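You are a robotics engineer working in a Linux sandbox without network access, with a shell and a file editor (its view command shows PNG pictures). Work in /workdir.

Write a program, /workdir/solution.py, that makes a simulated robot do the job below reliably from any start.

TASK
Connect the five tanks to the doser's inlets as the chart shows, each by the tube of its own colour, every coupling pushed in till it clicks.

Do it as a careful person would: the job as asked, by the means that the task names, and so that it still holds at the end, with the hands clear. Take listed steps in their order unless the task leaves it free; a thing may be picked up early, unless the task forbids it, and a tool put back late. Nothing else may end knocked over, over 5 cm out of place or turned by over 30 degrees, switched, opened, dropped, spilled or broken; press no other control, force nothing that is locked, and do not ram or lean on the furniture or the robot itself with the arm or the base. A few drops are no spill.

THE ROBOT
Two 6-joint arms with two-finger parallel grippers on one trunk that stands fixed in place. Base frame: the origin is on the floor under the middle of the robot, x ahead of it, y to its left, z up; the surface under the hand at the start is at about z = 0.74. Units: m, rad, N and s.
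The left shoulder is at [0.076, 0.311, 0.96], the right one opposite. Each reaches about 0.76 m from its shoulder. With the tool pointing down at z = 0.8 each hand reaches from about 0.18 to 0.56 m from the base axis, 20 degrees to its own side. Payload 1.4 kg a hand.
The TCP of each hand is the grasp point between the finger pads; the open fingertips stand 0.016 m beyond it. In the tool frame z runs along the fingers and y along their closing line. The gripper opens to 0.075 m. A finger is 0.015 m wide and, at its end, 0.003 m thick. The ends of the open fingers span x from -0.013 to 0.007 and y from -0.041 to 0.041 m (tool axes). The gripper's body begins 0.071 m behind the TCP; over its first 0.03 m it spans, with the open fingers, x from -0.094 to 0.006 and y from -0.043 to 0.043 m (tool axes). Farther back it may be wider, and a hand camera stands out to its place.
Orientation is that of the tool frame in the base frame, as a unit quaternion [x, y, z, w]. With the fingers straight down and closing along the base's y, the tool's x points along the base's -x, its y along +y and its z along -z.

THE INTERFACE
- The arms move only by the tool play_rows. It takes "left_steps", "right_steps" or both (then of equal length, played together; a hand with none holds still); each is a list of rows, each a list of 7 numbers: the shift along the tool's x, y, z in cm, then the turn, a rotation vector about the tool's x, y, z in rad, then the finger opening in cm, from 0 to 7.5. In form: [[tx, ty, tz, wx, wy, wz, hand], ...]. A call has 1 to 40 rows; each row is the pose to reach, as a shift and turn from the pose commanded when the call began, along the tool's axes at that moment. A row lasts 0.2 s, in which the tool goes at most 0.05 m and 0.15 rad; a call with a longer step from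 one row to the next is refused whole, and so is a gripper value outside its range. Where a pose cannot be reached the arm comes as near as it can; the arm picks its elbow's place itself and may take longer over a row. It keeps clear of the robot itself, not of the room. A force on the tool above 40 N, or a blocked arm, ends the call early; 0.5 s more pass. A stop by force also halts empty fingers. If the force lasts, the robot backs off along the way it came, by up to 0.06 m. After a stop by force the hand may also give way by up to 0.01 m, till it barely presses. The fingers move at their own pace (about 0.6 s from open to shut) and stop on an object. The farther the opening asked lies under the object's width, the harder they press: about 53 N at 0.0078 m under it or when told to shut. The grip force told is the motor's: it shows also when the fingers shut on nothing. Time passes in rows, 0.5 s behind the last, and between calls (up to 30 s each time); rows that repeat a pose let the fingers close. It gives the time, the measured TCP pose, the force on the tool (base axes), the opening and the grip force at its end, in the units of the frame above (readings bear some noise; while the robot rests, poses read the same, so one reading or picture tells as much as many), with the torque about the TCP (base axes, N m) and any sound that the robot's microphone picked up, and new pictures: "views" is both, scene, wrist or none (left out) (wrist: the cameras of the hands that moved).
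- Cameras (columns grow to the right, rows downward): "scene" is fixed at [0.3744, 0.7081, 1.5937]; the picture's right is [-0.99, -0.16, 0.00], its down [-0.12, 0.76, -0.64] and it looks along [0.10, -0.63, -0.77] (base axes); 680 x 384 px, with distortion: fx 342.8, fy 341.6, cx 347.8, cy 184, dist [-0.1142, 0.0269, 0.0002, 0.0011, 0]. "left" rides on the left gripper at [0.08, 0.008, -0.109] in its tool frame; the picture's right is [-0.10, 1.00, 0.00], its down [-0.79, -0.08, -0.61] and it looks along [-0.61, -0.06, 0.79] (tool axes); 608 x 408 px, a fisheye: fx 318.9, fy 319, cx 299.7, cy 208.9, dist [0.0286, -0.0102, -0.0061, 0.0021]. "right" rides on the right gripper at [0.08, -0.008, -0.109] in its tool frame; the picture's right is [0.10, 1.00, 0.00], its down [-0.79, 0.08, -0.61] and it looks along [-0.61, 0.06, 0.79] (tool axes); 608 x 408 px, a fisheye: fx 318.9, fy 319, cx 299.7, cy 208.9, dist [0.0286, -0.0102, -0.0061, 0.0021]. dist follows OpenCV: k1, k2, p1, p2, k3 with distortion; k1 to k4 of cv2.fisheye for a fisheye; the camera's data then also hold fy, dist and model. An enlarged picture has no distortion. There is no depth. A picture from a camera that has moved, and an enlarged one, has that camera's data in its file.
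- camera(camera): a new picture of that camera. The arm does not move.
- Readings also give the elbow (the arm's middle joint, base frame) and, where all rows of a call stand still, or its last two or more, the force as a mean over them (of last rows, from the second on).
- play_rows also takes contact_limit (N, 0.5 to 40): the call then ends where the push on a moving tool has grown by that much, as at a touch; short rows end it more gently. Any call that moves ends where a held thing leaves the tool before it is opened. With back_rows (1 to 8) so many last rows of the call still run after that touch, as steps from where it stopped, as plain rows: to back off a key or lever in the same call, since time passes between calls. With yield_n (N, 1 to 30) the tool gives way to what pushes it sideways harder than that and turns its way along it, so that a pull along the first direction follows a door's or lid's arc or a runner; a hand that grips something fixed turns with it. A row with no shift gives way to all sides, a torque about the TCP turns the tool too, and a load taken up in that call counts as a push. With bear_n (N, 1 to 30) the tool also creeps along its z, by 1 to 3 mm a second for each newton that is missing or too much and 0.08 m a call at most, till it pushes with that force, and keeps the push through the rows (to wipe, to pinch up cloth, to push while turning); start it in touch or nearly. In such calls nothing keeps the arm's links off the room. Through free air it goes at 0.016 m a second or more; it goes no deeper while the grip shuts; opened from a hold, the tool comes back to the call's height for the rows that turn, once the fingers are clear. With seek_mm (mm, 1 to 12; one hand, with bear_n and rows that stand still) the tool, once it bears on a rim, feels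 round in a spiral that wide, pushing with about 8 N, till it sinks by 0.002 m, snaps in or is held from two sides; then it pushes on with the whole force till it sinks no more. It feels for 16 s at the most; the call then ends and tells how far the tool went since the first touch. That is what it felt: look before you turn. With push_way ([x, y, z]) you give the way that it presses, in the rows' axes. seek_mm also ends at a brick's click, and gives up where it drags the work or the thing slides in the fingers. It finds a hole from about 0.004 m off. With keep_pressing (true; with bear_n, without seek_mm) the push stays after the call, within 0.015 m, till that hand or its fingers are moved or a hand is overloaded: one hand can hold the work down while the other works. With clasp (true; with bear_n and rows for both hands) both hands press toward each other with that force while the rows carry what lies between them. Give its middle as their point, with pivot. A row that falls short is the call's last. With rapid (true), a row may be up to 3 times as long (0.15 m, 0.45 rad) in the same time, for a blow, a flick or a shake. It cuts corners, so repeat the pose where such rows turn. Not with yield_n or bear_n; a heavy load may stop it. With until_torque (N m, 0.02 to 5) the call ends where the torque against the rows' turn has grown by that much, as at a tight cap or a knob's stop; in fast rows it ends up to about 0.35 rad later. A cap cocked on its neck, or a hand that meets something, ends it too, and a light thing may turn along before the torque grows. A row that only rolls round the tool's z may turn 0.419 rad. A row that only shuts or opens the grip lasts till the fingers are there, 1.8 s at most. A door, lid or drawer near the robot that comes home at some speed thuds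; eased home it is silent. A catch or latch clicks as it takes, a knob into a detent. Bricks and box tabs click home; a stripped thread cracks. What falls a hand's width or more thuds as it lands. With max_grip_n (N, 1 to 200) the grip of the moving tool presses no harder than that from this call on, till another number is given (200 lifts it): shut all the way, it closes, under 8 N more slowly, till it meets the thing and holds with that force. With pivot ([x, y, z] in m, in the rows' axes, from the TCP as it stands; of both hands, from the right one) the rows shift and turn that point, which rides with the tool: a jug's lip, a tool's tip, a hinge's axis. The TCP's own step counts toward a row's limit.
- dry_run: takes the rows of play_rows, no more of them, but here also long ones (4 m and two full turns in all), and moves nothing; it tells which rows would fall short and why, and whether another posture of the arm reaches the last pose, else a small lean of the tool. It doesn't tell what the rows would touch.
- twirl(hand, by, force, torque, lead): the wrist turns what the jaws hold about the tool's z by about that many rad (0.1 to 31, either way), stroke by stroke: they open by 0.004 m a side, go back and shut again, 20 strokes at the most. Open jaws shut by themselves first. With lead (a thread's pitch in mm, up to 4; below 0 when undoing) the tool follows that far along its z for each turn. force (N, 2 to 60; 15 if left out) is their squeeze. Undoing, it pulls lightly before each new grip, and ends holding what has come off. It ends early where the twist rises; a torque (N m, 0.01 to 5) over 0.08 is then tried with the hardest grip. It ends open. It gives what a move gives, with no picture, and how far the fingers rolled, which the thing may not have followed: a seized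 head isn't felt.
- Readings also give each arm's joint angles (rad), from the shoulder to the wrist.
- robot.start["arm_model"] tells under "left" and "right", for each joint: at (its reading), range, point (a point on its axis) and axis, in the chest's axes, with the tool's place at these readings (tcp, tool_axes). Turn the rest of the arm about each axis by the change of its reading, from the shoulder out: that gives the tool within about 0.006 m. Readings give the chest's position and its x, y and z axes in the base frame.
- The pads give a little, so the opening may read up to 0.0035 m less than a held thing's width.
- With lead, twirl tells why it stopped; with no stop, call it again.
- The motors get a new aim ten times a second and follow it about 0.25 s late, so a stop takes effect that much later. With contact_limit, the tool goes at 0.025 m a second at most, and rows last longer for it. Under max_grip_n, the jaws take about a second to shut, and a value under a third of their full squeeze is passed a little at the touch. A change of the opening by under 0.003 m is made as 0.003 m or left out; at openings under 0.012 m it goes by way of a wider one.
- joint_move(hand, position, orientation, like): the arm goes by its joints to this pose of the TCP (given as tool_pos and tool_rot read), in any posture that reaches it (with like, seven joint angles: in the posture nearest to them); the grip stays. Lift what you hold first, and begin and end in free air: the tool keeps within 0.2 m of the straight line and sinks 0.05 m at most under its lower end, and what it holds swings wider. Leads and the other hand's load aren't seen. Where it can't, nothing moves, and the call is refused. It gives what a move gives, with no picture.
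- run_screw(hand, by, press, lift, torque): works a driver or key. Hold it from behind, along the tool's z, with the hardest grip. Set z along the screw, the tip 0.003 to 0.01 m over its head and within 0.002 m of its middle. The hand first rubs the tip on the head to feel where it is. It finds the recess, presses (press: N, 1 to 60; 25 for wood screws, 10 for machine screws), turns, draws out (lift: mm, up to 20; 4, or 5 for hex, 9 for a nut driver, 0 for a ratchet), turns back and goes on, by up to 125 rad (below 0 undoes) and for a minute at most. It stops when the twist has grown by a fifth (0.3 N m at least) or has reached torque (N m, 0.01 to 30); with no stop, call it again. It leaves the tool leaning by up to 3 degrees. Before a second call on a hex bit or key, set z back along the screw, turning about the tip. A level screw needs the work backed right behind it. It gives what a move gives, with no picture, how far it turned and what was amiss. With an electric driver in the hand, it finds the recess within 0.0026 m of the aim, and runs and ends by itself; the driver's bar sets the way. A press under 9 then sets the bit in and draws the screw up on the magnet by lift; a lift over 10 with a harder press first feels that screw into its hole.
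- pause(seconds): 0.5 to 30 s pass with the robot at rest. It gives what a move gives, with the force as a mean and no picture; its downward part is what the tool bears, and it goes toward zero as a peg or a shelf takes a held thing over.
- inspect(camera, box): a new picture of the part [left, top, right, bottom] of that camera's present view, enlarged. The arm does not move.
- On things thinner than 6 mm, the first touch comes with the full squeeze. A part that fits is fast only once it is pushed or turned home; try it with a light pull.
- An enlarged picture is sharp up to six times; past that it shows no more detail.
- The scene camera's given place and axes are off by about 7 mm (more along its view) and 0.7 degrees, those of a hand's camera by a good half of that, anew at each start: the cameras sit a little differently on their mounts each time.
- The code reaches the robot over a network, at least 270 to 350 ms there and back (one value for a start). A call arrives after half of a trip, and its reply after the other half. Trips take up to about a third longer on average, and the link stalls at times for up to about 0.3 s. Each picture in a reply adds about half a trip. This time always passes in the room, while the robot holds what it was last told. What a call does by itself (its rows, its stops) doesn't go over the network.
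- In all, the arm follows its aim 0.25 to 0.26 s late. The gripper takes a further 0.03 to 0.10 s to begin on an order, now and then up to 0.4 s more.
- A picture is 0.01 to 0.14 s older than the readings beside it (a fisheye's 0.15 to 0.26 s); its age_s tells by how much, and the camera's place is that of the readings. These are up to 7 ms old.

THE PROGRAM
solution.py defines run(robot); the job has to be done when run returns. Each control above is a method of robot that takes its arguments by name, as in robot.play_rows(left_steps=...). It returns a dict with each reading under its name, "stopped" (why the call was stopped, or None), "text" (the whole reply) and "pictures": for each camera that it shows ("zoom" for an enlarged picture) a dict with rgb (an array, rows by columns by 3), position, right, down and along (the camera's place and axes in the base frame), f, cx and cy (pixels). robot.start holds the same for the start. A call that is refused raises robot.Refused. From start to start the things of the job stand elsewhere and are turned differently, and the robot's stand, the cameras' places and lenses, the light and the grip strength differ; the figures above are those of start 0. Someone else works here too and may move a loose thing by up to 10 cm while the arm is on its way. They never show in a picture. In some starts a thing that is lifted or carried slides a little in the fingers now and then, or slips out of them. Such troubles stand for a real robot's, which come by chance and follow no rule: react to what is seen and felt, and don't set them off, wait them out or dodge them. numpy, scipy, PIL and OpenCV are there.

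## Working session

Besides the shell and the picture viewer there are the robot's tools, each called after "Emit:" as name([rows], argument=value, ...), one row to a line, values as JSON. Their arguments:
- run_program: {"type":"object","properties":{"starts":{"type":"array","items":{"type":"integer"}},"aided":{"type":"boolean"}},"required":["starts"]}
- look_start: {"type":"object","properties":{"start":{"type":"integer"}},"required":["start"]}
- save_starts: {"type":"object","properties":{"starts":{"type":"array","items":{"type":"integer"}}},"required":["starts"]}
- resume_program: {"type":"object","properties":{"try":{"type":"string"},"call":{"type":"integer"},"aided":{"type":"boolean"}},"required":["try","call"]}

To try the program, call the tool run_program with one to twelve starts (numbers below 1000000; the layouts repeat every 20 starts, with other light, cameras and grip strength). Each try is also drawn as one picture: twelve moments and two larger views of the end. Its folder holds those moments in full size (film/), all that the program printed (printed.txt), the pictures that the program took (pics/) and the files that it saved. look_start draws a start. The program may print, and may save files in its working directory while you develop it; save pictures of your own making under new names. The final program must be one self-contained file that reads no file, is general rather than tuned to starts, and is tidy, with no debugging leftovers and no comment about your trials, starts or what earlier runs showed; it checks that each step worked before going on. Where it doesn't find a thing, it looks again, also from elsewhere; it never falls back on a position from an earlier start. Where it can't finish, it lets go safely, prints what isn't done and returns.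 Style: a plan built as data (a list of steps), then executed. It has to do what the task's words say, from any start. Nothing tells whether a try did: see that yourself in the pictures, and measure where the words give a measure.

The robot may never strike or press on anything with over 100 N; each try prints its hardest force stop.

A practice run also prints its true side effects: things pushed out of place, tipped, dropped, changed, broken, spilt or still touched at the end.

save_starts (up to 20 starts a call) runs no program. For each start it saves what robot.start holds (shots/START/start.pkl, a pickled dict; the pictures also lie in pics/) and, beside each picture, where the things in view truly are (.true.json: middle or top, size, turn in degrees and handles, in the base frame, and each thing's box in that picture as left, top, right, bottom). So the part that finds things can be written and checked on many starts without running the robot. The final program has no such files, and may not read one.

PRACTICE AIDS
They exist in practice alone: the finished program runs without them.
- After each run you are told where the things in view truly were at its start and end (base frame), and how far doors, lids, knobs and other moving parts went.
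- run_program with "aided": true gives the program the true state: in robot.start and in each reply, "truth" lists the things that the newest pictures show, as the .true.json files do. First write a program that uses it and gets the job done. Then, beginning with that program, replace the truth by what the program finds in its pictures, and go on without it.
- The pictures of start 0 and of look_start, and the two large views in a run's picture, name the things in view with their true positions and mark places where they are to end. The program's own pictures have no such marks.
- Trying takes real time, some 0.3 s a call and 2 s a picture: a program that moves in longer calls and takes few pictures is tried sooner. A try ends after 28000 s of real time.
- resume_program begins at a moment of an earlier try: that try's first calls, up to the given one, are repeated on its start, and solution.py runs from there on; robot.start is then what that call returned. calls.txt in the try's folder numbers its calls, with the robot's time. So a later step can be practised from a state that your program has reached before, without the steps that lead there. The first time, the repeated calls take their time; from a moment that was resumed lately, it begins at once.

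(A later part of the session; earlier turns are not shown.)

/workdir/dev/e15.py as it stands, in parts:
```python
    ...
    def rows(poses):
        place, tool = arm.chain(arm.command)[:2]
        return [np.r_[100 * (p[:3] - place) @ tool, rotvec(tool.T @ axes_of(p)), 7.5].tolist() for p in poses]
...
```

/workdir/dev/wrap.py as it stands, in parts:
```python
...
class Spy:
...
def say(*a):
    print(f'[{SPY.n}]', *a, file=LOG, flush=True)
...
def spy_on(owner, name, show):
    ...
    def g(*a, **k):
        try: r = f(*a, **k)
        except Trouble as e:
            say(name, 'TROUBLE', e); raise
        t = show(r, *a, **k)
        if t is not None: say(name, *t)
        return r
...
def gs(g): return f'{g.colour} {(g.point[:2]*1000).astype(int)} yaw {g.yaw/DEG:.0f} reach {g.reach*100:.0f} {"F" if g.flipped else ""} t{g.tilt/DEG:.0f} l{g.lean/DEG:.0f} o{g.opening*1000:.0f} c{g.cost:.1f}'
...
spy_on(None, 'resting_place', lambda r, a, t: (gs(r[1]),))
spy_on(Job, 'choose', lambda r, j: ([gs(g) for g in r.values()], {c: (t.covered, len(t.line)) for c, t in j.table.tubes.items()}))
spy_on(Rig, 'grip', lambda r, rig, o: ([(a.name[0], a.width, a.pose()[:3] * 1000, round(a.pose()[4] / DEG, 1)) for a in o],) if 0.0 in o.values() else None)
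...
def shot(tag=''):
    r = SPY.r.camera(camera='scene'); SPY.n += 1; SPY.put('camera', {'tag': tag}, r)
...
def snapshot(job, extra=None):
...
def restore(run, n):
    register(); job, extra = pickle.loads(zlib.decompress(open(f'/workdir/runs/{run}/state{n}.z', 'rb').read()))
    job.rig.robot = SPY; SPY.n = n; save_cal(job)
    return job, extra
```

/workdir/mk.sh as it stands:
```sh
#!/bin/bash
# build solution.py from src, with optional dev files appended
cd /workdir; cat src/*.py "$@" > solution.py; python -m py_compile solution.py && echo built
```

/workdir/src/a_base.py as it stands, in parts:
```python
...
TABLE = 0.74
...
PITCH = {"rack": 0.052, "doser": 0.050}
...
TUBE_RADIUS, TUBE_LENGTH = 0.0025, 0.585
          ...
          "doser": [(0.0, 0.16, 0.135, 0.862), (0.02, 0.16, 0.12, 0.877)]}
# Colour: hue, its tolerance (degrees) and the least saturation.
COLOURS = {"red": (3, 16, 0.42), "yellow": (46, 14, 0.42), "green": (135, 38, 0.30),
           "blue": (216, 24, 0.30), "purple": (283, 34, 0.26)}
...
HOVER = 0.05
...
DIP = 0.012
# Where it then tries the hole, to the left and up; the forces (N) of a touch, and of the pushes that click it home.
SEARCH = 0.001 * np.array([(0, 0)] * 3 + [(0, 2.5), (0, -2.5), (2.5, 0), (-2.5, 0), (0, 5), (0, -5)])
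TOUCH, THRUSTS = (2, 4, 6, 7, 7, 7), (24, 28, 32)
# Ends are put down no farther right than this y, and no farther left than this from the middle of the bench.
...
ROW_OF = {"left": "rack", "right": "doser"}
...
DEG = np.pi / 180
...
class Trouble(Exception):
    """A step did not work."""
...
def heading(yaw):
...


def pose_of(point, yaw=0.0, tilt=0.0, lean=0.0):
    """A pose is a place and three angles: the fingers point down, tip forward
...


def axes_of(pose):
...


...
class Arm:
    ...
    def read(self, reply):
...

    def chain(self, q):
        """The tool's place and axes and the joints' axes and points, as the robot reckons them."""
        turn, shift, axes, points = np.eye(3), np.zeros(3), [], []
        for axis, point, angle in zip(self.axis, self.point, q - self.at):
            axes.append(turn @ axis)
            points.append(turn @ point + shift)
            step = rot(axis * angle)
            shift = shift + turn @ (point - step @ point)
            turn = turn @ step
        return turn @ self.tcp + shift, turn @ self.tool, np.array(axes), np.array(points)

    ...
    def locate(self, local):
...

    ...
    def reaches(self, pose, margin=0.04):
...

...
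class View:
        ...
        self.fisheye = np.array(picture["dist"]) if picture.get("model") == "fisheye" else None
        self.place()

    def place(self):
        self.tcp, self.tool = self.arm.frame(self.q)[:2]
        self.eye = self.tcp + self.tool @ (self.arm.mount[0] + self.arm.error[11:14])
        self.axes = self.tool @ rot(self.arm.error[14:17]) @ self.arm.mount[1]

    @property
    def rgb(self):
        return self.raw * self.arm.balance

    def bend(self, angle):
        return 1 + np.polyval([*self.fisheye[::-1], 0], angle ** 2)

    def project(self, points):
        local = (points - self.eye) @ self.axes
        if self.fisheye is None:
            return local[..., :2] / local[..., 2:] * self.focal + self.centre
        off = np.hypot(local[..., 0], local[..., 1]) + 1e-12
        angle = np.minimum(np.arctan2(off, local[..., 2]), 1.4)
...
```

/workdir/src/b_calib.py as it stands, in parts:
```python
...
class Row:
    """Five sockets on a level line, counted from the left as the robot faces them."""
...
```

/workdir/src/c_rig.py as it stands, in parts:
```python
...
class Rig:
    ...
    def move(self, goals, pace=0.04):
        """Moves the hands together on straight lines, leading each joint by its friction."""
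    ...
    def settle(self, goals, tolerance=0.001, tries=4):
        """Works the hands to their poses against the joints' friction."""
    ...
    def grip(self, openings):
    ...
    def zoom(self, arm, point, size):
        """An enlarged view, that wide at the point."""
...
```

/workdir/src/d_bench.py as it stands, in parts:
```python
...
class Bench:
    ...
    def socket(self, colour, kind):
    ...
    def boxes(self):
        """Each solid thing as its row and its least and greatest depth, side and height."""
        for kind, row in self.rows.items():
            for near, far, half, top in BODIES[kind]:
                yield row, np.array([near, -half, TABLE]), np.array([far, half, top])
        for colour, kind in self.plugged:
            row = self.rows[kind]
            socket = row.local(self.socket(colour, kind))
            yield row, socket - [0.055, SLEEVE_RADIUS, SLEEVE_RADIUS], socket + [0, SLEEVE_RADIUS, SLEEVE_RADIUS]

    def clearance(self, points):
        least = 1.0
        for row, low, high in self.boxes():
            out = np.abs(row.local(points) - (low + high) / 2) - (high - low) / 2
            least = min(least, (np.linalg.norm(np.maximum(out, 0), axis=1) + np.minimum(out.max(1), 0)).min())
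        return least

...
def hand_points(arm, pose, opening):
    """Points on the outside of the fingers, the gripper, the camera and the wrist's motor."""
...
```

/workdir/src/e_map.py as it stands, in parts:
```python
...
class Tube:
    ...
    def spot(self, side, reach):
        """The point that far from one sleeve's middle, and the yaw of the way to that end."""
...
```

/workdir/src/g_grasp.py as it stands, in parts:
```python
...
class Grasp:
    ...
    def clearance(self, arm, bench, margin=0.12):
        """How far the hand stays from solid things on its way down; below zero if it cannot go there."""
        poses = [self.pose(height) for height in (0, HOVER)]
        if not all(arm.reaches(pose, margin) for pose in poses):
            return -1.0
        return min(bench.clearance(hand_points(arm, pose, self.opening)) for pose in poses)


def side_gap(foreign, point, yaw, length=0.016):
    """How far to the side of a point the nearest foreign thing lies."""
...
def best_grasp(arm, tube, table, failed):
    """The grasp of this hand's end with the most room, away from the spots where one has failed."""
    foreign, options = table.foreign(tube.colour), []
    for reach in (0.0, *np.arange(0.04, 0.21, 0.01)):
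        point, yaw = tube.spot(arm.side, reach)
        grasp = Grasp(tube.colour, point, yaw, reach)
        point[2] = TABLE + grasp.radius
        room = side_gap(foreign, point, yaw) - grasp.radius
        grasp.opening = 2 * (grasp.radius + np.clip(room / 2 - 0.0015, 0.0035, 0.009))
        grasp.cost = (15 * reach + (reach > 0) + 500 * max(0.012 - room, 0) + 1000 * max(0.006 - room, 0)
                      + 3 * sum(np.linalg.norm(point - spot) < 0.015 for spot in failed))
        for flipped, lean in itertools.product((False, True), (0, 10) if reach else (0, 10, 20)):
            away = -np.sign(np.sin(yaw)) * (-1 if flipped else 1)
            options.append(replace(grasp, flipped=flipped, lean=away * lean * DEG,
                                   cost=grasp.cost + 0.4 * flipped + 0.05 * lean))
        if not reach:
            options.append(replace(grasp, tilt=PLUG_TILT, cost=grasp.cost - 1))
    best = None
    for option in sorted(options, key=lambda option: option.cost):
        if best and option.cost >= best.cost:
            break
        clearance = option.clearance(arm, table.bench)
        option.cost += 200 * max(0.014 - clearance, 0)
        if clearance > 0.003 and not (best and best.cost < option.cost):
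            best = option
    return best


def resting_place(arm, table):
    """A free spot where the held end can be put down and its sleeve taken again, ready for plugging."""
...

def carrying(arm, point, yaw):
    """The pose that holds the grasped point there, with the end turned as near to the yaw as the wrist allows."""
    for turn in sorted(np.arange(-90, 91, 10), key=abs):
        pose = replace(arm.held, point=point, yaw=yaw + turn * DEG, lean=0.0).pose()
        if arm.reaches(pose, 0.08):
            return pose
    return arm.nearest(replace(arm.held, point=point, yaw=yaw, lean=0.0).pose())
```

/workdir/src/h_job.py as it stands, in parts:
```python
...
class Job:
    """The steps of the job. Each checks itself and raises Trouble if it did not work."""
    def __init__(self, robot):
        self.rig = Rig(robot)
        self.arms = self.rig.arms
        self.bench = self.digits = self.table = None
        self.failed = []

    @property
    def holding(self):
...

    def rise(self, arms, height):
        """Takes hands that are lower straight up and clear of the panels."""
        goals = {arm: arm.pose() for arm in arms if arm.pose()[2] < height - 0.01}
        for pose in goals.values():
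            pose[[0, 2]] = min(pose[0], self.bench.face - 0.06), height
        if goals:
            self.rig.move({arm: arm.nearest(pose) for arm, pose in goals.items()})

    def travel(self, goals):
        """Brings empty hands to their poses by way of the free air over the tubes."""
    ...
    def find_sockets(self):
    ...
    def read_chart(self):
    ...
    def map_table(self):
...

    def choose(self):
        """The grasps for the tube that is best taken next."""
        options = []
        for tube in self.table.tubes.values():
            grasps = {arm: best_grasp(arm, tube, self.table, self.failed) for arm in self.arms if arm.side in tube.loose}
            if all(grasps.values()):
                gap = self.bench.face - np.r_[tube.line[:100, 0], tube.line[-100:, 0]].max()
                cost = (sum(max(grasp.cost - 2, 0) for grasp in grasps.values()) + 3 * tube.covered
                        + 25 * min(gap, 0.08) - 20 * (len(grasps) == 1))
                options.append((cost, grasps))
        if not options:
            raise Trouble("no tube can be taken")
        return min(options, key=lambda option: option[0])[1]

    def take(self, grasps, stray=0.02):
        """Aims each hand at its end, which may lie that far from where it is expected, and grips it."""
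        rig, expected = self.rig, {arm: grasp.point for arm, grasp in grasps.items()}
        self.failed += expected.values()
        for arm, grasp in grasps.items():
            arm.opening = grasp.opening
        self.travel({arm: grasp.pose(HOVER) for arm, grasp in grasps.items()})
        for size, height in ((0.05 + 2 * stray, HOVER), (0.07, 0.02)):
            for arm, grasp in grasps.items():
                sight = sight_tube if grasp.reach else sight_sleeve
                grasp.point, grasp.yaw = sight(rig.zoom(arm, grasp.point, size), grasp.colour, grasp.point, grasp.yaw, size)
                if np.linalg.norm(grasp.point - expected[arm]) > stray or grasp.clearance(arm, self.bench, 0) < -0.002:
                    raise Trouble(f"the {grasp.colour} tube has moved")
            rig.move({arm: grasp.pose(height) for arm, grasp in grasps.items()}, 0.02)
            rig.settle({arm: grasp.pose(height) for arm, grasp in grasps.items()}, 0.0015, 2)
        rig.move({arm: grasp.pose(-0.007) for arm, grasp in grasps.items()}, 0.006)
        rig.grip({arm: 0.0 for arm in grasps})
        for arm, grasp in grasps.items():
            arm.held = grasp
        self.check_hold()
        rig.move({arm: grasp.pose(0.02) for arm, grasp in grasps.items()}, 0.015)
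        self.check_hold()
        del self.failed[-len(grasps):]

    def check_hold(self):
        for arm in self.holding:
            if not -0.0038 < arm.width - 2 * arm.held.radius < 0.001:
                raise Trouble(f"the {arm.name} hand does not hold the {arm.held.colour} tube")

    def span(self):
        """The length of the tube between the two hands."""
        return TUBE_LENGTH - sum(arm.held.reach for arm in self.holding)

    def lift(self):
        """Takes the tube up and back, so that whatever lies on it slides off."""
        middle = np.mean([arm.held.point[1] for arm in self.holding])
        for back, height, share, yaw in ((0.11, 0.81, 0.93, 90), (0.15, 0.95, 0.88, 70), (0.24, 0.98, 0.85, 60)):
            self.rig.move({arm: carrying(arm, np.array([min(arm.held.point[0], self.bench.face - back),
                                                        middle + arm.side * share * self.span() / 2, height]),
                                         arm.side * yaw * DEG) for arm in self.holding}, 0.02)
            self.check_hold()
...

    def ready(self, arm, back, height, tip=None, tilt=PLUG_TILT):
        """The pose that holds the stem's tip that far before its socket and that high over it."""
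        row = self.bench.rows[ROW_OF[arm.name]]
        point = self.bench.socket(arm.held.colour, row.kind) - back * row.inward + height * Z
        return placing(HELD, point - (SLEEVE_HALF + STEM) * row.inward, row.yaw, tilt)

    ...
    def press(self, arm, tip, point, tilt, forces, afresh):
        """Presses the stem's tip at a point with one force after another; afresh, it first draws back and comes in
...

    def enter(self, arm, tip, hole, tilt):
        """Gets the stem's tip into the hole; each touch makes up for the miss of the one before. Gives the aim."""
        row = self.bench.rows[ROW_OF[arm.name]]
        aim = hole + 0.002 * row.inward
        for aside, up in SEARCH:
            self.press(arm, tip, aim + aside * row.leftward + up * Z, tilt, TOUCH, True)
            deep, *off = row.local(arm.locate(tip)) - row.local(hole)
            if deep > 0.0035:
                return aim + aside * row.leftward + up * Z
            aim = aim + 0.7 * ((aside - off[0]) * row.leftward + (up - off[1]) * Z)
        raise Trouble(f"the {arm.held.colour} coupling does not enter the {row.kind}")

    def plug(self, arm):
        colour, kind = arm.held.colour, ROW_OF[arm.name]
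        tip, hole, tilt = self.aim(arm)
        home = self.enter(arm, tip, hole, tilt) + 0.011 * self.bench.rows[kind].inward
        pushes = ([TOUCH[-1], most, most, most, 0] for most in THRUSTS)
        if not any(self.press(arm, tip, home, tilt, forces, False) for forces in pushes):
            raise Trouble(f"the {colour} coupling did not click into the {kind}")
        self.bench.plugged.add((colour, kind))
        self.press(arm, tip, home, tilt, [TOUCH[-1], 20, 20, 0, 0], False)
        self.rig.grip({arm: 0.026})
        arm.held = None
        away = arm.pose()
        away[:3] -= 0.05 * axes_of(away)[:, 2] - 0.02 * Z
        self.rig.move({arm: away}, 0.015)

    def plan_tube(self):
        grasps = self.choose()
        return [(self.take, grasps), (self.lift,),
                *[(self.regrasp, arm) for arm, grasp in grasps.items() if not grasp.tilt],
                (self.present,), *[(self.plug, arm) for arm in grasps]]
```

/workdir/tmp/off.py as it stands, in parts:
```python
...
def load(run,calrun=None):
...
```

```bash
cd /workdir && cat > tmp/ed.py <<'E'
def sub(f,a,b):
    f='/workdir/'+f; s=open(f).read(); assert s.count(a)==1,(f,a,s.count(a)); open(f,'w').write(s.replace(a,b))
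def cut(f,a,b,new):
    f='/workdir/'+f; s=open(f).read(); i=s.index(a); j=len(s) if b is None else s.index(b,i); open(f,'w').write(s[:i]+new+s[j:])
A,B,C,D,M,F,G,H=['src/'+n+'.py' for n in 'a_base b_calib c_rig d_bench e_map f_sight g_grasp h_job'.split()]
E
python - <<'E'
exec(open('/workdir/tmp/ed.py').read())
sub(A,'''# Colour: hue''','''# The front of the robot's own trunk, as two corners.
TRUNK = np.array([[-0.2, -0.5, 0.0], [0.172, 0.5, 0.875]])
# Colour: hue''')
sub(D,'''        for colour, kind in self.plugged:
''','''        yield Row("trunk", np.zeros(3)), *TRUNK
        for colour, kind in self.plugged:
''')
sub(D,'''    def clearance(self, points):
        least = 1.0
''','''    def encloses(self, colour, point):
        """Whether the loop that this tube makes when connected runs round the point, or close by it."""
        left, right = (self.socket(colour, kind)[1] for kind in PITCH)
        back = self.face - point[0]
        half = (left - right) / 2 * np.sqrt(max(1 - (max(back - 0.08, 0) / 0.19) ** 2, 0))
        return abs(point[1] - (left + right) / 2) < half + (0.008 if back > 0.06 else 0.03)

    @property
    def connected(self):
        return [colour for colour in COLOURS if all((colour, kind) in self.plugged for kind in PITCH)]

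    def clearance(self, arm, pose, opening, margin):
        """How far the hand stays from solid things; below zero also where its joints lack that margin."""
        if not arm.reaches(pose, margin):
            return -1.0
        least, points = 1.0, hand_points(arm, pose, opening)
''')
sub(G,'''        poses = [self.pose(height) for height in (0, HOVER)]
        if not all(arm.reaches(pose, margin) for pose in poses):
            return -1.0
        return min(bench.clearance(hand_points(arm, pose, self.opening)) for pose in poses)
''','''        return min(bench.clearance(arm, self.pose(height), self.opening, margin) for height in (0, HOVER))
''')
sub(G,'''                      + 3 * sum(np.linalg.norm(point - spot) < 0.015 for spot in failed))
''','''                      + 3 * sum(np.linalg.norm(point - spot) < 0.015 for spot in failed)
                      + 4 * any(table.bench.encloses(colour, point) for colour in table.bench.connected))
''')
cut(G,'def carrying(',None,'''def laying_place(arm, table):
    """A free spot for the held end, near its line, that none of the other tubes' loops will run round."""
    bench, held, foreign, options = table.bench, arm.held, table.foreign(arm.held.colour), []
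    sockets = [bench.socket(colour, kind)[1] for colour in COLOURS if colour != held.colour for kind in PITCH]
    y, yaw = (min(sockets) + max(sockets)) / 2 + arm.side * (TUBE_LENGTH / 2 - 0.004), arm.side * 90 * DEG
    for back in np.arange(0.06, 0.186, 0.003):
        point = np.array([bench.face - back, y, TABLE + held.radius])
        room = min(side_gap(foreign, point, yaw, 0.03), side_gap(foreign, point - held.reach * heading(yaw), yaw))
        cost = 200 * max(0.026 - room, 0) + 12 * abs(point[0] - held.point[0]) + 60 * max(0.075 - back, back - 0.17, 0)
        options.append((cost, point - held.reach * heading(yaw)))
    return min(options, key=lambda option: option[0])[1]


def carrying(arm, bench, point, yaw):
    """The pose that holds the grasped point there with the end at that yaw, or as near to both as the arm can."""
    ways = itertools.product(np.arange(-90, 91, 10), np.arange(-6, 11), (0, 10, -10))
    for turn, shift, lean in sorted(ways, key=lambda way: abs(way[0]) + 12 * abs(way[1]) + 0.5 * abs(way[2]))[:400]:
        pose = replace(arm.held, point=point + X * shift / 100, yaw=yaw + turn * DEG, lean=lean * DEG).pose()
        if bench.clearance(arm, pose, 2 * arm.held.radius, 0.08) > 0.012:
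            return pose
    raise Trouble(f"the {arm.name} hand cannot carry its end to {point.round(2)}")
''')
cut(H,'    def choose(self):','    def ready(self','''    def take(self, grasps, stray=0.02):
        """Aims each hand at its end, which may lie that far from where it is expected, and grips it."""
        rig, expected = self.rig, {arm: grasp.point for arm, grasp in grasps.items()}
        for arm, grasp in grasps.items():
            arm.opening = grasp.opening
        self.travel({arm: grasp.pose(HOVER) for arm, grasp in grasps.items()})
        for size, height in ((0.05 + 2 * stray, HOVER), (0.07, 0.02)):
            for arm, grasp in grasps.items():
                self.failed.append(expected[arm])
                sight = sight_tube if grasp.reach else sight_sleeve
                grasp.point, grasp.yaw = sight(rig.zoom(arm, grasp.point, size), grasp.colour, grasp.point, grasp.yaw, size)
                if np.linalg.norm(grasp.point - expected[arm]) > stray or grasp.clearance(arm, self.bench, 0) < -0.002:
                    raise Trouble(f"the {grasp.colour} tube has moved")
                self.failed.pop()
            rig.move({arm: grasp.pose(height) for arm, grasp in grasps.items()}, 0.02)
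            rig.settle({arm: grasp.pose(height) for arm, grasp in grasps.items()}, 0.0015, 2)
        rig.move({arm: grasp.pose(-0.007) for arm, grasp in grasps.items()}, 0.006)
        rig.grip({arm: 0.0 for arm in grasps})
        for arm, grasp in grasps.items():
            arm.held = grasp
        if all(arm.holds for arm in grasps):
            rig.move({arm: grasp.pose(0.02) for arm, grasp in grasps.items()}, 0.015)
        if missed := [arm for arm in grasps if not arm.holds]:
            self.failed += [expected[arm] for arm in missed]
            self.put_down({arm: grasp.pose() for arm, grasp in grasps.items()})
            raise Trouble(f"the {missed[0].name} hand missed its tube")

    def put_down(self, poses):
        """Lowers the held ends onto the table and lets go of them."""
        self.rig.move({arm: pose - pose_of(0.003 * Z) for arm, pose in poses.items()}, 0.008)
        self.rig.grip({arm: arm.held.opening + 0.002 for arm in poses})
        for arm in poses:
            arm.held = None
        self.rig.move({arm: pose + pose_of(HOVER * Z) for arm, pose in poses.items()}, 0.02)

    def check_hold(self):
        for arm in self.holding:
            if not arm.holds:
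                raise Trouble(f"the {arm.name} hand has lost the {arm.held.colour} tube")

    def span(self):
        """The length of the tube between the two hands."""
        return TUBE_LENGTH - sum(arm.held.reach for arm in self.holding)

    def lay(self):
        """Lays the held tube straight, with its ends free and beside the loops."""
        places = {arm: laying_place(arm, self.table) for arm in self.holding}
        self.rise(self.holding, TABLE + 0.06, 0.0)
        poses = {arm: carrying(arm, self.bench, place, arm.side * 90 * DEG) for arm, place in places.items()}
        self.rig.move({arm: pose + pose_of(0.045 * Z) for arm, pose in poses.items()}, 0.015)
        self.put_down(poses)

    def lift(self):
        """Draws the tube out from under the loops and takes it up, so that whatever lies on it slides off."""
        middle = np.mean([arm.held.point[1] for arm in self.holding])
        for back, height, share, yaw in LIFT:
            self.rig.move({arm: carrying(arm, self.bench, np.array([min(arm.held.point[0], self.bench.face - back),
                                                                    middle + arm.side * share * self.span() / 2, height]),
                                         arm.side * yaw * DEG) for arm in self.holding}, 0.02)
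            self.check_hold()

    def regrasp(self, arm):
        """Puts one end down, with the other hand following, and takes its sleeve ready for plugging."""
        rig, other = self.rig, self.rig.other(arm)
        down, again = resting_place(arm, self.table)
        for height in (0.15, 0.03):
            goals = {arm: down.pose(height)}
            if other.held:
                point = down.point - 0.92 * self.span() * heading(down.yaw)
                goals[other] = carrying(other, self.bench, np.r_[point[:2], TABLE + 0.08 + 0.6 * height],
                                        down.yaw - arm.side * np.pi)
            rig.move(goals, 0.025)
        self.check_hold()
        self.put_down({arm: down.pose()})
        self.take({arm: again}, 0.06)

''')
sub(H,'''    def rise(self, arms, height):
        """Takes hands that are lower straight up and clear of the panels."""
        goals = {arm: arm.pose() for arm in arms if arm.pose()[2] < height - 0.01}
        for pose in goals.values():
            pose[[0, 2]] = min(pose[0], self.bench.face - 0.06), height''','''    def rise(self, arms, height, back=0.06):
        """Takes hands that are lower straight up, and at least that far from the panels."""
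        goals = {arm: arm.pose() for arm in arms if arm.pose()[2] < height - 0.01}
        for pose in goals.values():
            pose[[0, 2]] = min(pose[0], self.bench.face - back), height''')
cut(H,'    def enter(self',None,'''    def plug(self, arm):
        """Gets the stem into its hole, each touch making up for the miss of the one before, and pushes till it clicks."""
        colour, row = arm.held.colour, self.bench.rows[ROW_OF[arm.name]]
        tip, hole, tilt = self.aim(arm)
        aim = hole + 0.002 * row.inward
        for offset in SEARCH @ [row.leftward, Z]:
            self.press(arm, tip, aim + offset, tilt, TOUCH, True)
            home, miss = aim + offset + 0.011 * row.inward, hole + offset - arm.locate(tip)
            for force, depth in THRUSTS:
                if (arm.locate(tip) - hole) @ row.inward < depth:
                    break
                if self.press(arm, tip, home, tilt, [TOUCH[-1], force, force, force, 0], False):
                    self.bench.plugged.add((colour, row.kind))
                    self.press(arm, tip, home, tilt, [TOUCH[-1], 20, 20, 0, 0], False)
                    return self.let_go(arm)
            self.check_hold()
            aim = aim + 0.7 * (miss - row.inward * (miss @ row.inward))
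        raise Trouble(f"the {colour} coupling did not click into the {row.kind}")

    def let_go(self, arm):
        self.rig.grip({arm: 0.026})
        arm.held = None
        away = arm.pose()
        away[:3] -= 0.05 * axes_of(away)[:, 2] - 0.02 * Z
        self.rig.move({arm: away}, 0.015)

    def plan_tube(self):
        """The steps for the tube that is best taken next. An end that a loop runs round cannot be got out from under
        it, so a tube is first laid elsewhere if it would be caught so, and also if its sleeves cannot be gripped."""
        bench, tubes, options = self.bench, self.table.tubes.values(), []

        def catches(tube, other):
            return tube is not other and any(bench.encloses(tube.colour, other.spot(side, 0)[0]) for side in other.loose)

        for tube in tubes:
            grasps = {arm: best_grasp(arm, tube, self.table, self.failed) for arm in self.arms if arm.side in tube.loose}
            if not all(grasps.values()):
                continue
            cost, by_sleeves = sum(max(grasp.cost - 2, 0) for grasp in grasps.values()), not any(g.reach for g in grasps.values())
            if by_sleeves:
                gap = bench.face - np.r_[tube.line[:100, 0], tube.line[-100:, 0]].max()
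                options.append((cost + 10 * tube.covered + 15 * sum(catches(tube, other) for other in tubes)
                                + 25 * min(gap, 0.08) - 40 * (len(grasps) == 1), tube.colour,
                                [(self.take, grasps), (self.lift,),
                                 *[(self.regrasp, arm) for arm, grasp in grasps.items() if not grasp.tilt],
                                 (self.present,), *[(self.plug, arm) for arm in grasps]]))
            if not by_sleeves or any(catches(other, tube) for other in tubes):
                options.append((0.5 * cost + tube.covered + 5 + 8 * self.laid[tube.colour], tube.colour,
                                [(self.take, grasps), (self.lay,)]))
        if not options:
            raise Trouble("no tube can be taken")
        return min(options, key=lambda option: option[0])[2]
''')
sub(H,"        self.failed = []\n","        self.failed, self.laid = [], dict.fromkeys(COLOURS, 0)\n")
sub(H,'''        self.rise(self.holding, TABLE + 0.06, 0.0)
''','''        self.laid[self.holding[0].held.colour] += 1
        self.rise(self.holding, TABLE + 0.06, 0.0)
''')
sub(A,"TOUCH, THRUSTS = (2, 4, 6, 7, 7, 7), (24, 28, 32)",'''TOUCH = 2, 4, 6, 7, 7, 7
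# The pushes that click it home: each one's force, and how deep the stem must be in for it.
THRUSTS = (24, 0.0015), (28, 0.005), (32, 0.005)
# The way a tube is lifted: how far before the face, z, the share of its length between the hands, the ends' yaw.
LIFT = (0.11, 0.80, 0.95, 90), (0.21, 0.81, 0.88, 65), (0.24, 0.97, 0.86, 60)''')
sub(A,"; the forces (N) of a touch, and of the pushes that click it home.",", and the forces (N) of such a touch.")
sub(A,'''    def chain(self, q):''','''    @property
    def holds(self):
        return self.held is not None and -0.0038 < self.width - 2 * self.held.radius < 0.001

    def chain(self, q):''')
sub('dev/wrap.py',"spy_on(Job, 'choose', lambda r, j: ([gs(g) for g in r.values()], {c: (t.covered, len(t.line)) for c, t in j.table.tubes.items()}))",
"spy_on(Job, 'plan_tube', lambda r, j: (r[1][0].__name__, [gs(g) for g in r[0][1].values()], {c[0]: int(t.covered) for c, t in j.table.tubes.items()}) if r and len(r) > 1 and len(r[0]) > 1 else None)\nspy_on(None, 'laying_place', lambda r, a, t: (r * 1000,))")
E
cat > dev/e12.py <<'E'
def run(robot):
    global SPY
    SPY = Spy(robot); job = Job(SPY); bad=0
    job.find_sockets(); job.read_chart()
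    for k in range(14):
        try:
            job.map_table(); snapshot(job)
            if len(job.bench.connected)==5: break
            for step,*args in job.plan_tube():
                say("==",step.__name__); step(*args); shot(step.__name__)
        except Trouble as e:
            say('END',e); print(e); shot('end'); bad+=1
            if job.holding or bad>2: break
    print('connected',job.bench.connected,job.laid)
E
./mk.sh dev/wrap.py dev/e12.py
```

```text
built
```

Emit:
run_program(starts=[10,5,12], aided=true)

```text
start 10: the program ran to its end; ended at 891 s after 472 calls; force stops 1, the hardest at 40 N; side effects: yellow feed a on the floor; picture: runs/021_start10/film.png
truly, at the start (base frame, m): green tube middle [0.349, 0.027, 0.743]; green coupling middle [0.343, 0.32, 0.747], turned 1.0 degrees; green coupling middle [0.356, -0.266, 0.747], turned 1.0 degrees; yellow tube middle [0.423, 0.031, 0.743]; yellow coupling middle [0.423, 0.324, 0.747], turned 0.0 degrees; yellow coupling middle [0.424, -0.262, 0.747], turned 0.0 degrees; blue tube middle [0.288, 0.096, 0.743]; blue coupling middle [0.274, 0.389, 0.747], turned 3.0 degrees; blue coupling middle [0.302, -0.197, 0.747], turned 3.0 degrees; red tube middle [0.39, 0.125, 0.743]; red coupling middle [0.364, 0.417, 0.747], turned 5.0 degrees; red coupling middle [0.414, -0.167, 0.747], turned 4.0 degrees; purple tube middle [0.313, 0.226, 0.743]; purple coupling middle [0.317, 0.519, 0.747], turned -1.0 degrees; purple coupling middle [0.311, -0.067, 0.747], turned -1.0 degrees; filter column middle [0.338, -0.679, 0.782], turned -180.0 degrees
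truly, at the end (base frame, m): green tube middle [0.324, 0.227, 0.765]; green coupling middle [0.444, 0.419, 0.79], turned -89.0 degrees; green coupling middle [0.444, 0.035, 0.79], turned 90.0 degrees; yellow tube middle [0.232, -0.136, 0.03]; yellow coupling middle [0.244, -0.308, 0.007], turned 135.0 degrees; yellow coupling middle [0.019, -0.163, 0.053], turned -60.0 degrees; blue tube middle [0.323, 0.124, 0.766]; blue coupling middle [0.443, 0.315, 0.79], turned -89.0 degrees; blue coupling middle [0.444, -0.065, 0.79], turned 90.0 degrees; red tube middle [0.324, 0.076, 0.764]; red coupling middle [0.444, 0.263, 0.79], turned -90.0 degrees; red coupling middle [0.444, -0.115, 0.79], turned 90.0 degrees; purple tube middle [0.303, 0.094, 0.758]; purple coupling middle [0.444, 0.211, 0.79], turned -90.0 degrees; purple coupling middle [0.444, -0.015, 0.79], turned 90.0 degrees
stopped in row 6 (right hand): the force on the tool passed its limit at 40 N (the readings are from after the stop); the commanded pose is now the measured one
no tube can be taken
no tube can be taken
connected ['red', 'green', 'blue', 'purple'] {'red': 0, 'yellow': 2, 'green': 1, 'blue': 1, 'purple': 0}

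start 5: the program ran to its end; ended at 691 s after 381 calls; force stops 0; side effects: green feed a on the floor; green feed b on the floor; picture: runs/021_start5/film.png
truly, at the start (base frame, m): green tube middle [0.351, 0.08, 0.743]; green coupling middle [0.337, 0.373, 0.747], turned 0.0 degrees; green coupling middle [0.366, -0.213, 0.747], turned 3.0 degrees; yellow tube middle [0.41, 0.154, 0.743]; yellow coupling middle [0.402, 0.447, 0.747], turned 2.0 degrees; yellow coupling middle [0.418, -0.139, 0.747], turned 2.0 degrees; blue tube middle [0.274, 0.134, 0.743]; blue coupling middle [0.278, 0.427, 0.747], turned -1.0 degrees; blue coupling middle [0.268, -0.159, 0.747], turned -1.0 degrees; red tube middle [0.365, 0.186, 0.743]; red coupling middle [0.348, 0.479, 0.747], turned 3.0 degrees; red coupling middle [0.378, -0.107, 0.747], turned 3.0 degrees; purple tube middle [0.316, 0.164, 0.743]; purple coupling middle [0.314, 0.457, 0.747], turned 0.0 degrees; purple coupling middle [0.318, -0.129, 0.747], turned 0.0 degrees; filter column middle [0.338, -0.679, 0.782], turned -180.0 degrees
truly, at the end (base frame, m): green tube middle [0.234, 0.252, 0.006]; green coupling middle [0.019, 0.33, 0.008], turned -117.0 degrees; yellow tube middle [0.307, 0.223, 0.761]; yellow coupling middle [0.444, 0.367, 0.79], turned -90.0 degrees; yellow coupling middle [0.444, 0.085, 0.79], turned 91.0 degrees; blue tube middle [0.325, 0.125, 0.762]; blue coupling middle [0.444, 0.315, 0.79], turned -90.0 degrees; blue coupling middle [0.444, -0.065, 0.79], turned 89.0 degrees; red tube middle [0.323, 0.076, 0.769]; red coupling middle [0.444, 0.263, 0.79], turned -90.0 degrees; red coupling middle [0.444, -0.115, 0.79], turned 91.0 degrees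; purple tube middle [0.302, 0.102, 0.76]; purple coupling middle [0.444, 0.211, 0.79], turned -90.0 degrees; purple coupling middle [0.444, -0.015, 0.79], turned 91.0 degrees
no tube can be taken
no tube can be taken
no tube can be taken
connected ['red', 'yellow', 'blue', 'purple'] {'red': 0, 'yellow': 1, 'green': 1, 'blue': 0, 'purple': 0}

start 12: the program ran to its end; ended at 72 s after 40 calls; force stops 1, the hardest at 40 N; side effects: yellow feed a is still touched; yellow feed is still touched; picture: runs/021_start12/film.png
truly, at the start (base frame, m): green tube middle [0.348, -0.04, 0.744]; green coupling middle [0.34, 0.25, 0.747], turned 1.0 degrees; green coupling middle [0.29, -0.32, 0.747], turned -22.0 degrees; yellow tube middle [0.399, -0.056, 0.743]; yellow coupling middle [0.403, 0.237, 0.747], turned -1.0 degrees; yellow coupling middle [0.395, -0.349, 0.747], turned -1.0 degrees; blue tube middle [0.329, -0.148, 0.744]; blue coupling middle [0.262, 0.138, 0.747], turned 10.0 degrees; blue coupling middle [0.39, -0.435, 0.747], turned 11.0 degrees; red tube middle [0.377, 0.054, 0.743]; red coupling middle [0.376, 0.347, 0.747], turned 0.0 degrees; red coupling middle [0.376, -0.239, 0.747], turned 0.0 degrees; purple tube middle [0.304, 0.053, 0.743]; purple coupling middle [0.287, 0.34, 0.747], turned 16.0 degrees; purple coupling middle [0.297, -0.234, 0.747], turned 10.0 degrees
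truly, at the end (base frame, m): green tube middle [0.348, -0.039, 0.744]; green coupling middle [0.339, 0.251, 0.748], turned 2.0 degrees; green coupling middle [0.29, -0.32, 0.748], turned -23.0 degrees; yellow tube middle [0.33, 0.001, 0.748]; yellow coupling middle [0.398, 0.286, 0.748], turned -1.0 degrees; yellow coupling middle [0.271, -0.285, 0.748], turned 0.0 degrees; blue tube middle [0.329, -0.148, 0.744]; blue coupling middle [0.264, 0.138, 0.748], turned 10.0 degrees; blue coupling middle [0.392, -0.435, 0.748], turned 11.0 degrees; red tube middle [0.377, 0.054, 0.743]; red coupling middle [0.376, 0.347, 0.747], turned 0.0 degrees; red coupling middle [0.376, -0.239, 0.747], turned 0.0 degrees; purple tube middle [0.304, 0.053, 0.743]; purple coupling middle [0.287, 0.34, 0.747], turned 16.0 degrees; purple coupling middle [0.297, -0.234, 0.748], turned 9.0 degrees
stopped in row 7 (right hand): the force on the tool passed its limit at 40 N (the readings are from after the stop); the commanded pose is now the measured one
connected [] {'red': 0, 'yellow': 1, 'green': 0, 'blue': 0, 'purple': 0}
```

```bash
cd /workdir && for s in 10 5 12; do echo "--- $s"; grep -E "plan_tube|laying|END|stopped|TROUBLE" runs/021_start$s/dev.txt | cut -c1-190 ; done; tail -n 8 runs/021_start12/dev.txt | cut -c1-200; python tmp/film.py 021_start5 scene 8 0.62
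```

```text
--- 10
[21] plan_tube lay ['green [344 313] yaw 90 reach 0  t0 l-0 o31 c0.0', 'green [ 354 -268] yaw -89 reach 0  t0 l0 o33 c0.0'] {'r': 0, 'y': 1, 'g': 0, 'b': 0, 'p': 0}
[37] laying_place [339.9 412.  747.5]
[37] laying_place [ 351.9 -165.   747.5]
[48] plan_tube lay ['blue [276 383] yaw 92 reach 0  t47 l0 o33 c-1.0', 'blue [ 301 -197] yaw -84 reach 0  t0 l0 o33 c0.0'] {'r': 0, 'y': 1, 'g': 0, 'b': 0, 'p': 0}
[61] !! ['stopped in row 6 (right hand): the force on the tool passed its limit at 40 N (the readings are from after the stop); the commanded pose is now the measured one']
[61] END stopped in row 6 (right hand): the force on the tool passed its limit at 40 N (the readings are from after the stop); the commanded pose is now the measured one
[67] plan_tube lay ['blue [277 383] yaw 91 reach 0  t47 l0 o33 c-1.0', 'blue [ 301 -195] yaw -85 reach 0  t0 l0 o33 c0.0'] {'r': 0, 'y': 1, 'g': 0, 'b': 0, 'p': 0}
[82] laying_place [285.9 438.  747.5]
[82] laying_place [ 297.9 -139.   747.5]
[93] plan_tube lift ['purple [321 514] yaw 94 reach 0  t47 l0 o33 c-1.0', 'purple [308 -66] yaw -93 reach 0 F t0 l-0 o28 c0.4'] {'r': 0, 'y': 1, 'g': 0, 'b': 0, 'p': 0}
[142] !! ['heard: snap', 'stopped in row 11 (left hand): the arm was blocked; the commanded pose is now the measured one']
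[161] plan_tube lay ['yellow [425 317] yaw 90 reach 0  t0 l-20 o33 c1.1', 'yellow [ 422 -263] yaw -90 reach 0  t0 l0 o33 c0.0'] {'r': 0, 'y': 1, 'g': 0, 'b': 0}
[177] laying_place [318.9 438.  747.5]
[177] laying_place [ 381.9 -139.   747.5]
[188] plan_tube lift ['red [383 410] yaw 86 reach 0  t0 l-0 o31 c0.0', 'red [ 413 -167] yaw -85 reach 0  t0 l10 o24 c0.5'] {'r': 0, 'y': 0, 'g': 2, 'b': 0}
[256] !! ['heard: snap', 'stopped in row 10 (left hand): the arm was blocked; the commanded pose is now the measured one']
[275] plan_tube lift ['blue [290 440] yaw 77 reach 0  t0 l-0 o28 c0.0', 'blue [ 292 -132] yaw -71 reach 0  t0 l0 o33 c0.0'] {'y': 0, 'g': 2, 'b': 0}
[345] !! ['heard: snap', 'stopped in row 10 (left hand): the arm was blocked; the commanded pose is now the measured one']
[367] plan_tube lay ['yellow [323 440] yaw 93 reach 0  t47 l0 o22 c0.1', 'yellow [356  28] yaw -82 reach 17 F t0 l-0 o23 c8.0'] {'y': 0, 'g': 2}
[383] laying_place [312.9 438.  747.5]
[383] laying_place [384.9  31.  742.5]
[394] plan_tube lift ['green [365 411] yaw 76 reach 0  t47 l0 o33 c-1.0', 'green [ 352 -164] yaw -91 reach 0  t0 l0 o30 c0.0'] {'y': 0, 'g': 0}
[466] plan_tube TROUBLE no tube can be taken
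[466] END no tube can be taken
[471] plan_tube TROUBLE no tube can be taken
[471] END no tube can be taken
--- 5
[21] plan_tube lift ['blue [287 421] yaw 89 reach 0  t47 l0 o33 c-1.0', 'blue [ 271 -159] yaw -89 reach 0 F t0 l-0 o33 c0.4'] {'r': 0, 'y': 0, 'g': 0, 'b': 0, 'p': 0}
[87] plan_tube lift ['purple [324 450] yaw 91 reach 0  t47 l0 o31 c-1.0', 'purple [ 320 -130] yaw -90 reach 0 F t0 l-0 o33 c0.4'] {'r': 0, 'y': 0, 'g': 0, 'p': 0}
[152] plan_tube lay ['yellow [411 439] yaw 91 reach 0  t0 l-10 o33 c0.5', 'yellow [ 420 -142] yaw -87 reach 0  t0 l20 o33 c1.0'] {'r': 0, 'y': 0, 'g': 0}
[167] laying_place [392.1 435.6 747.5]
[167] laying_place [ 332.1 -141.4  747.5]
[178] plan_tube lay ['green [346 366] yaw 89 reach 0  t47 l0 o22 c0.5', 'green [ 368 -216] yaw -88 reach 0  t0 l0 o33 c0.0'] {'r': 1, 'y': 0, 'g': 1}
[194] laying_place [329.1 409.6 747.5]
[194] laying_place [ 296.1 -167.4  747.5]
[205] plan_tube lift ['yellow [394 433] yaw 91 reach 0  t0 l-0 o33 c0.0', 'yellow [ 328 -136] yaw -86 reach 0  t0 l0 o29 c0.0'] {'r': 1, 'y': 1, 'g': 1}
[288] plan_tube lift ['red [361 466] yaw 108 reach 0  t0 l-0 o33 c0.0', 'red [ 381 -109] yaw -85 reach 0  t0 l0 o33 c0.0'] {'r': 0}
[370] plan_tube TROUBLE no tube can be taken
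[370] END no tube can be taken
[375] plan_tube TROUBLE no tube can be taken
[375] END no tube can be taken
[380] plan_tube TROUBLE no tube can be taken
[380] END no tube can be taken
--- 12
[21] plan_tube lay ['yellow [400 240] yaw 87 reach 0  t0 l-20 o27 c1.0', 'yellow [ 400 -303] yaw -88 reach 4  t0 l0 o23 c1.6'] {'r': 0, 'y': 0, 'g': 0, 'b': 1, 'p': 1}
[36] laying_place [395.3 295.8 747.5]
[36] laying_place [ 272.3 -241.2  742.5]
[39] !! ['stopped in row 7 (right hand): the force on the tool passed its limit at 40 N (the readings are from after the stop); the commanded pose is now the measured one']
[39] END stopped in row 7 (right hand): the force on the tool passed its limit at 40 N (the readings are from after the stop); the commanded pose is now the measured one
[28] sight_sleeve l [400.7 245.3 746.7] 90 true ([403, 237, 747], -1.0, 90)
[29] sight_tube r [-0.5  0.   0. ] 0
[34] grip [('l', 0.0134, array([400.5, 243.7, 758.7]), np.float64(-0.1)), ('r', 0.0032, array([ 398.2, -299.3,  757.2]), np.float64(-0.4))]
[36] == lay
[36] laying_place [395.3 295.8 747.5]
[36] laying_place [ 272.3 -241.2  742.5]
[39] !! ['stopped in row 7 (right hand): the force on the tool passed its limit at 40 N (the readings are from after the stop); the commanded pose is now the measured one']
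[39] END stopped in row 7 (right hand): the force on the tool passed its limit at 40 N (the readings are from after the stop); the commanded pose is now the measured one
```

View /workdir/tmp/a.jpg

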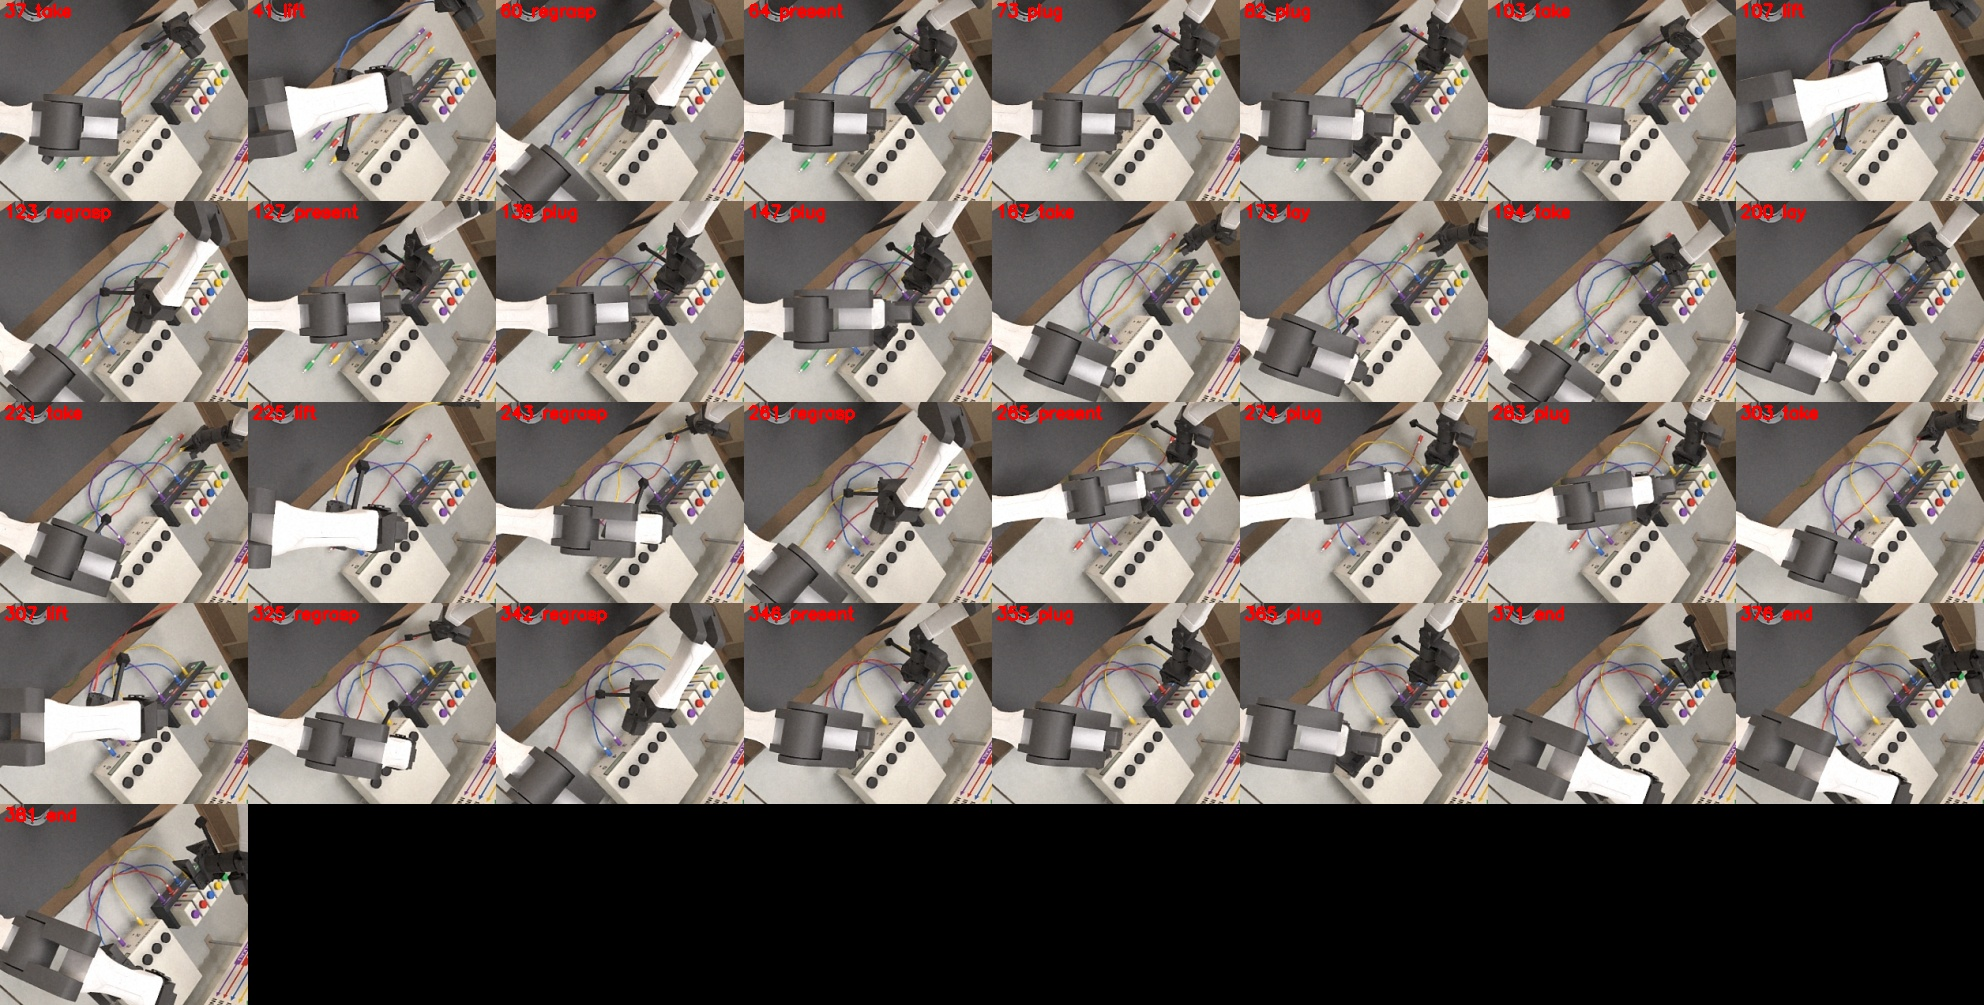

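```bash
cd /workdir && cat > dev/e16.py <<'E'
def run(robot):
    global SPY
    SPY = Spy(robot); job = Job(SPY)
    job.find_sockets(); job.read_chart(); job.map_table(); snapshot(job)
    print(*[job.bench.numbers[c,k] for k in PITCH for c in COLOURS], len(job.table.tubes))
E
./mk.sh dev/wrap.py dev/e16.py
cat > tmp/w5.py <<'E'
exec(open('tmp/off.py').read())
for run in ('021_start10','021_start5','021_start12'):
    L,arms,bench=load(run); out=[]
    for n,(nm,kw,r) in enumerate(L):
        if nm!='play_rows': continue
        for a in arms:
            a.read(r)
            if a.name+'_steps' in kw and a.pose()[2]<0.762 and np.abs(kw[a.name+'_steps'][-1][:3]).max()>1.5: out.append(f'{n}{a.name[0]}:{a.pose()[2]*1000:.0f}/{a.force[2]:.0f}')
    print(run,*out)
E
python tmp/w5.py
```

```text
built
021_start10 34l:758/11 34r:755/10 40l:757/6 40r:755/7 61l:760/0 61r:757/1 79l:760/11 79r:756/14 85l:759/9 85r:756/10 106l:758/9 106r:755/5 116r:755/5 128r:755/8 174r:754/5 180r:756/1 201l:756/5 201r:757/4 211l:756/4 223l:758/6 229r:757/3 242r:755/4 288l:758/13 288r:757/5 298l:756/4 312l:758/9 318r:756/1 332r:755/4 380l:758/10 380r:762/0 386l:759/9 407l:758/9 407r:756/2 417r:758/1 431r:756/1
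021_start5 34l:759/14 34r:757/8 44r:754/1 57r:754/6 100l:758/11 100r:755/7 110r:753/4 120r:753/6 164l:759/6 164r:758/10 170l:759/5 170r:760/11 191l:758/7 191r:753/9 197l:758/9 197r:755/8 218l:755/7 218r:754/10 228l:757/3 240l:758/8 246r:753/2 258r:753/7 300l:756/8 300r:754/5 310l:757/6 322l:759/12 328r:753/5 339r:753/8
021_start12 33l:760/11 33r:757/9 39l:759/0 39r:758/2
```

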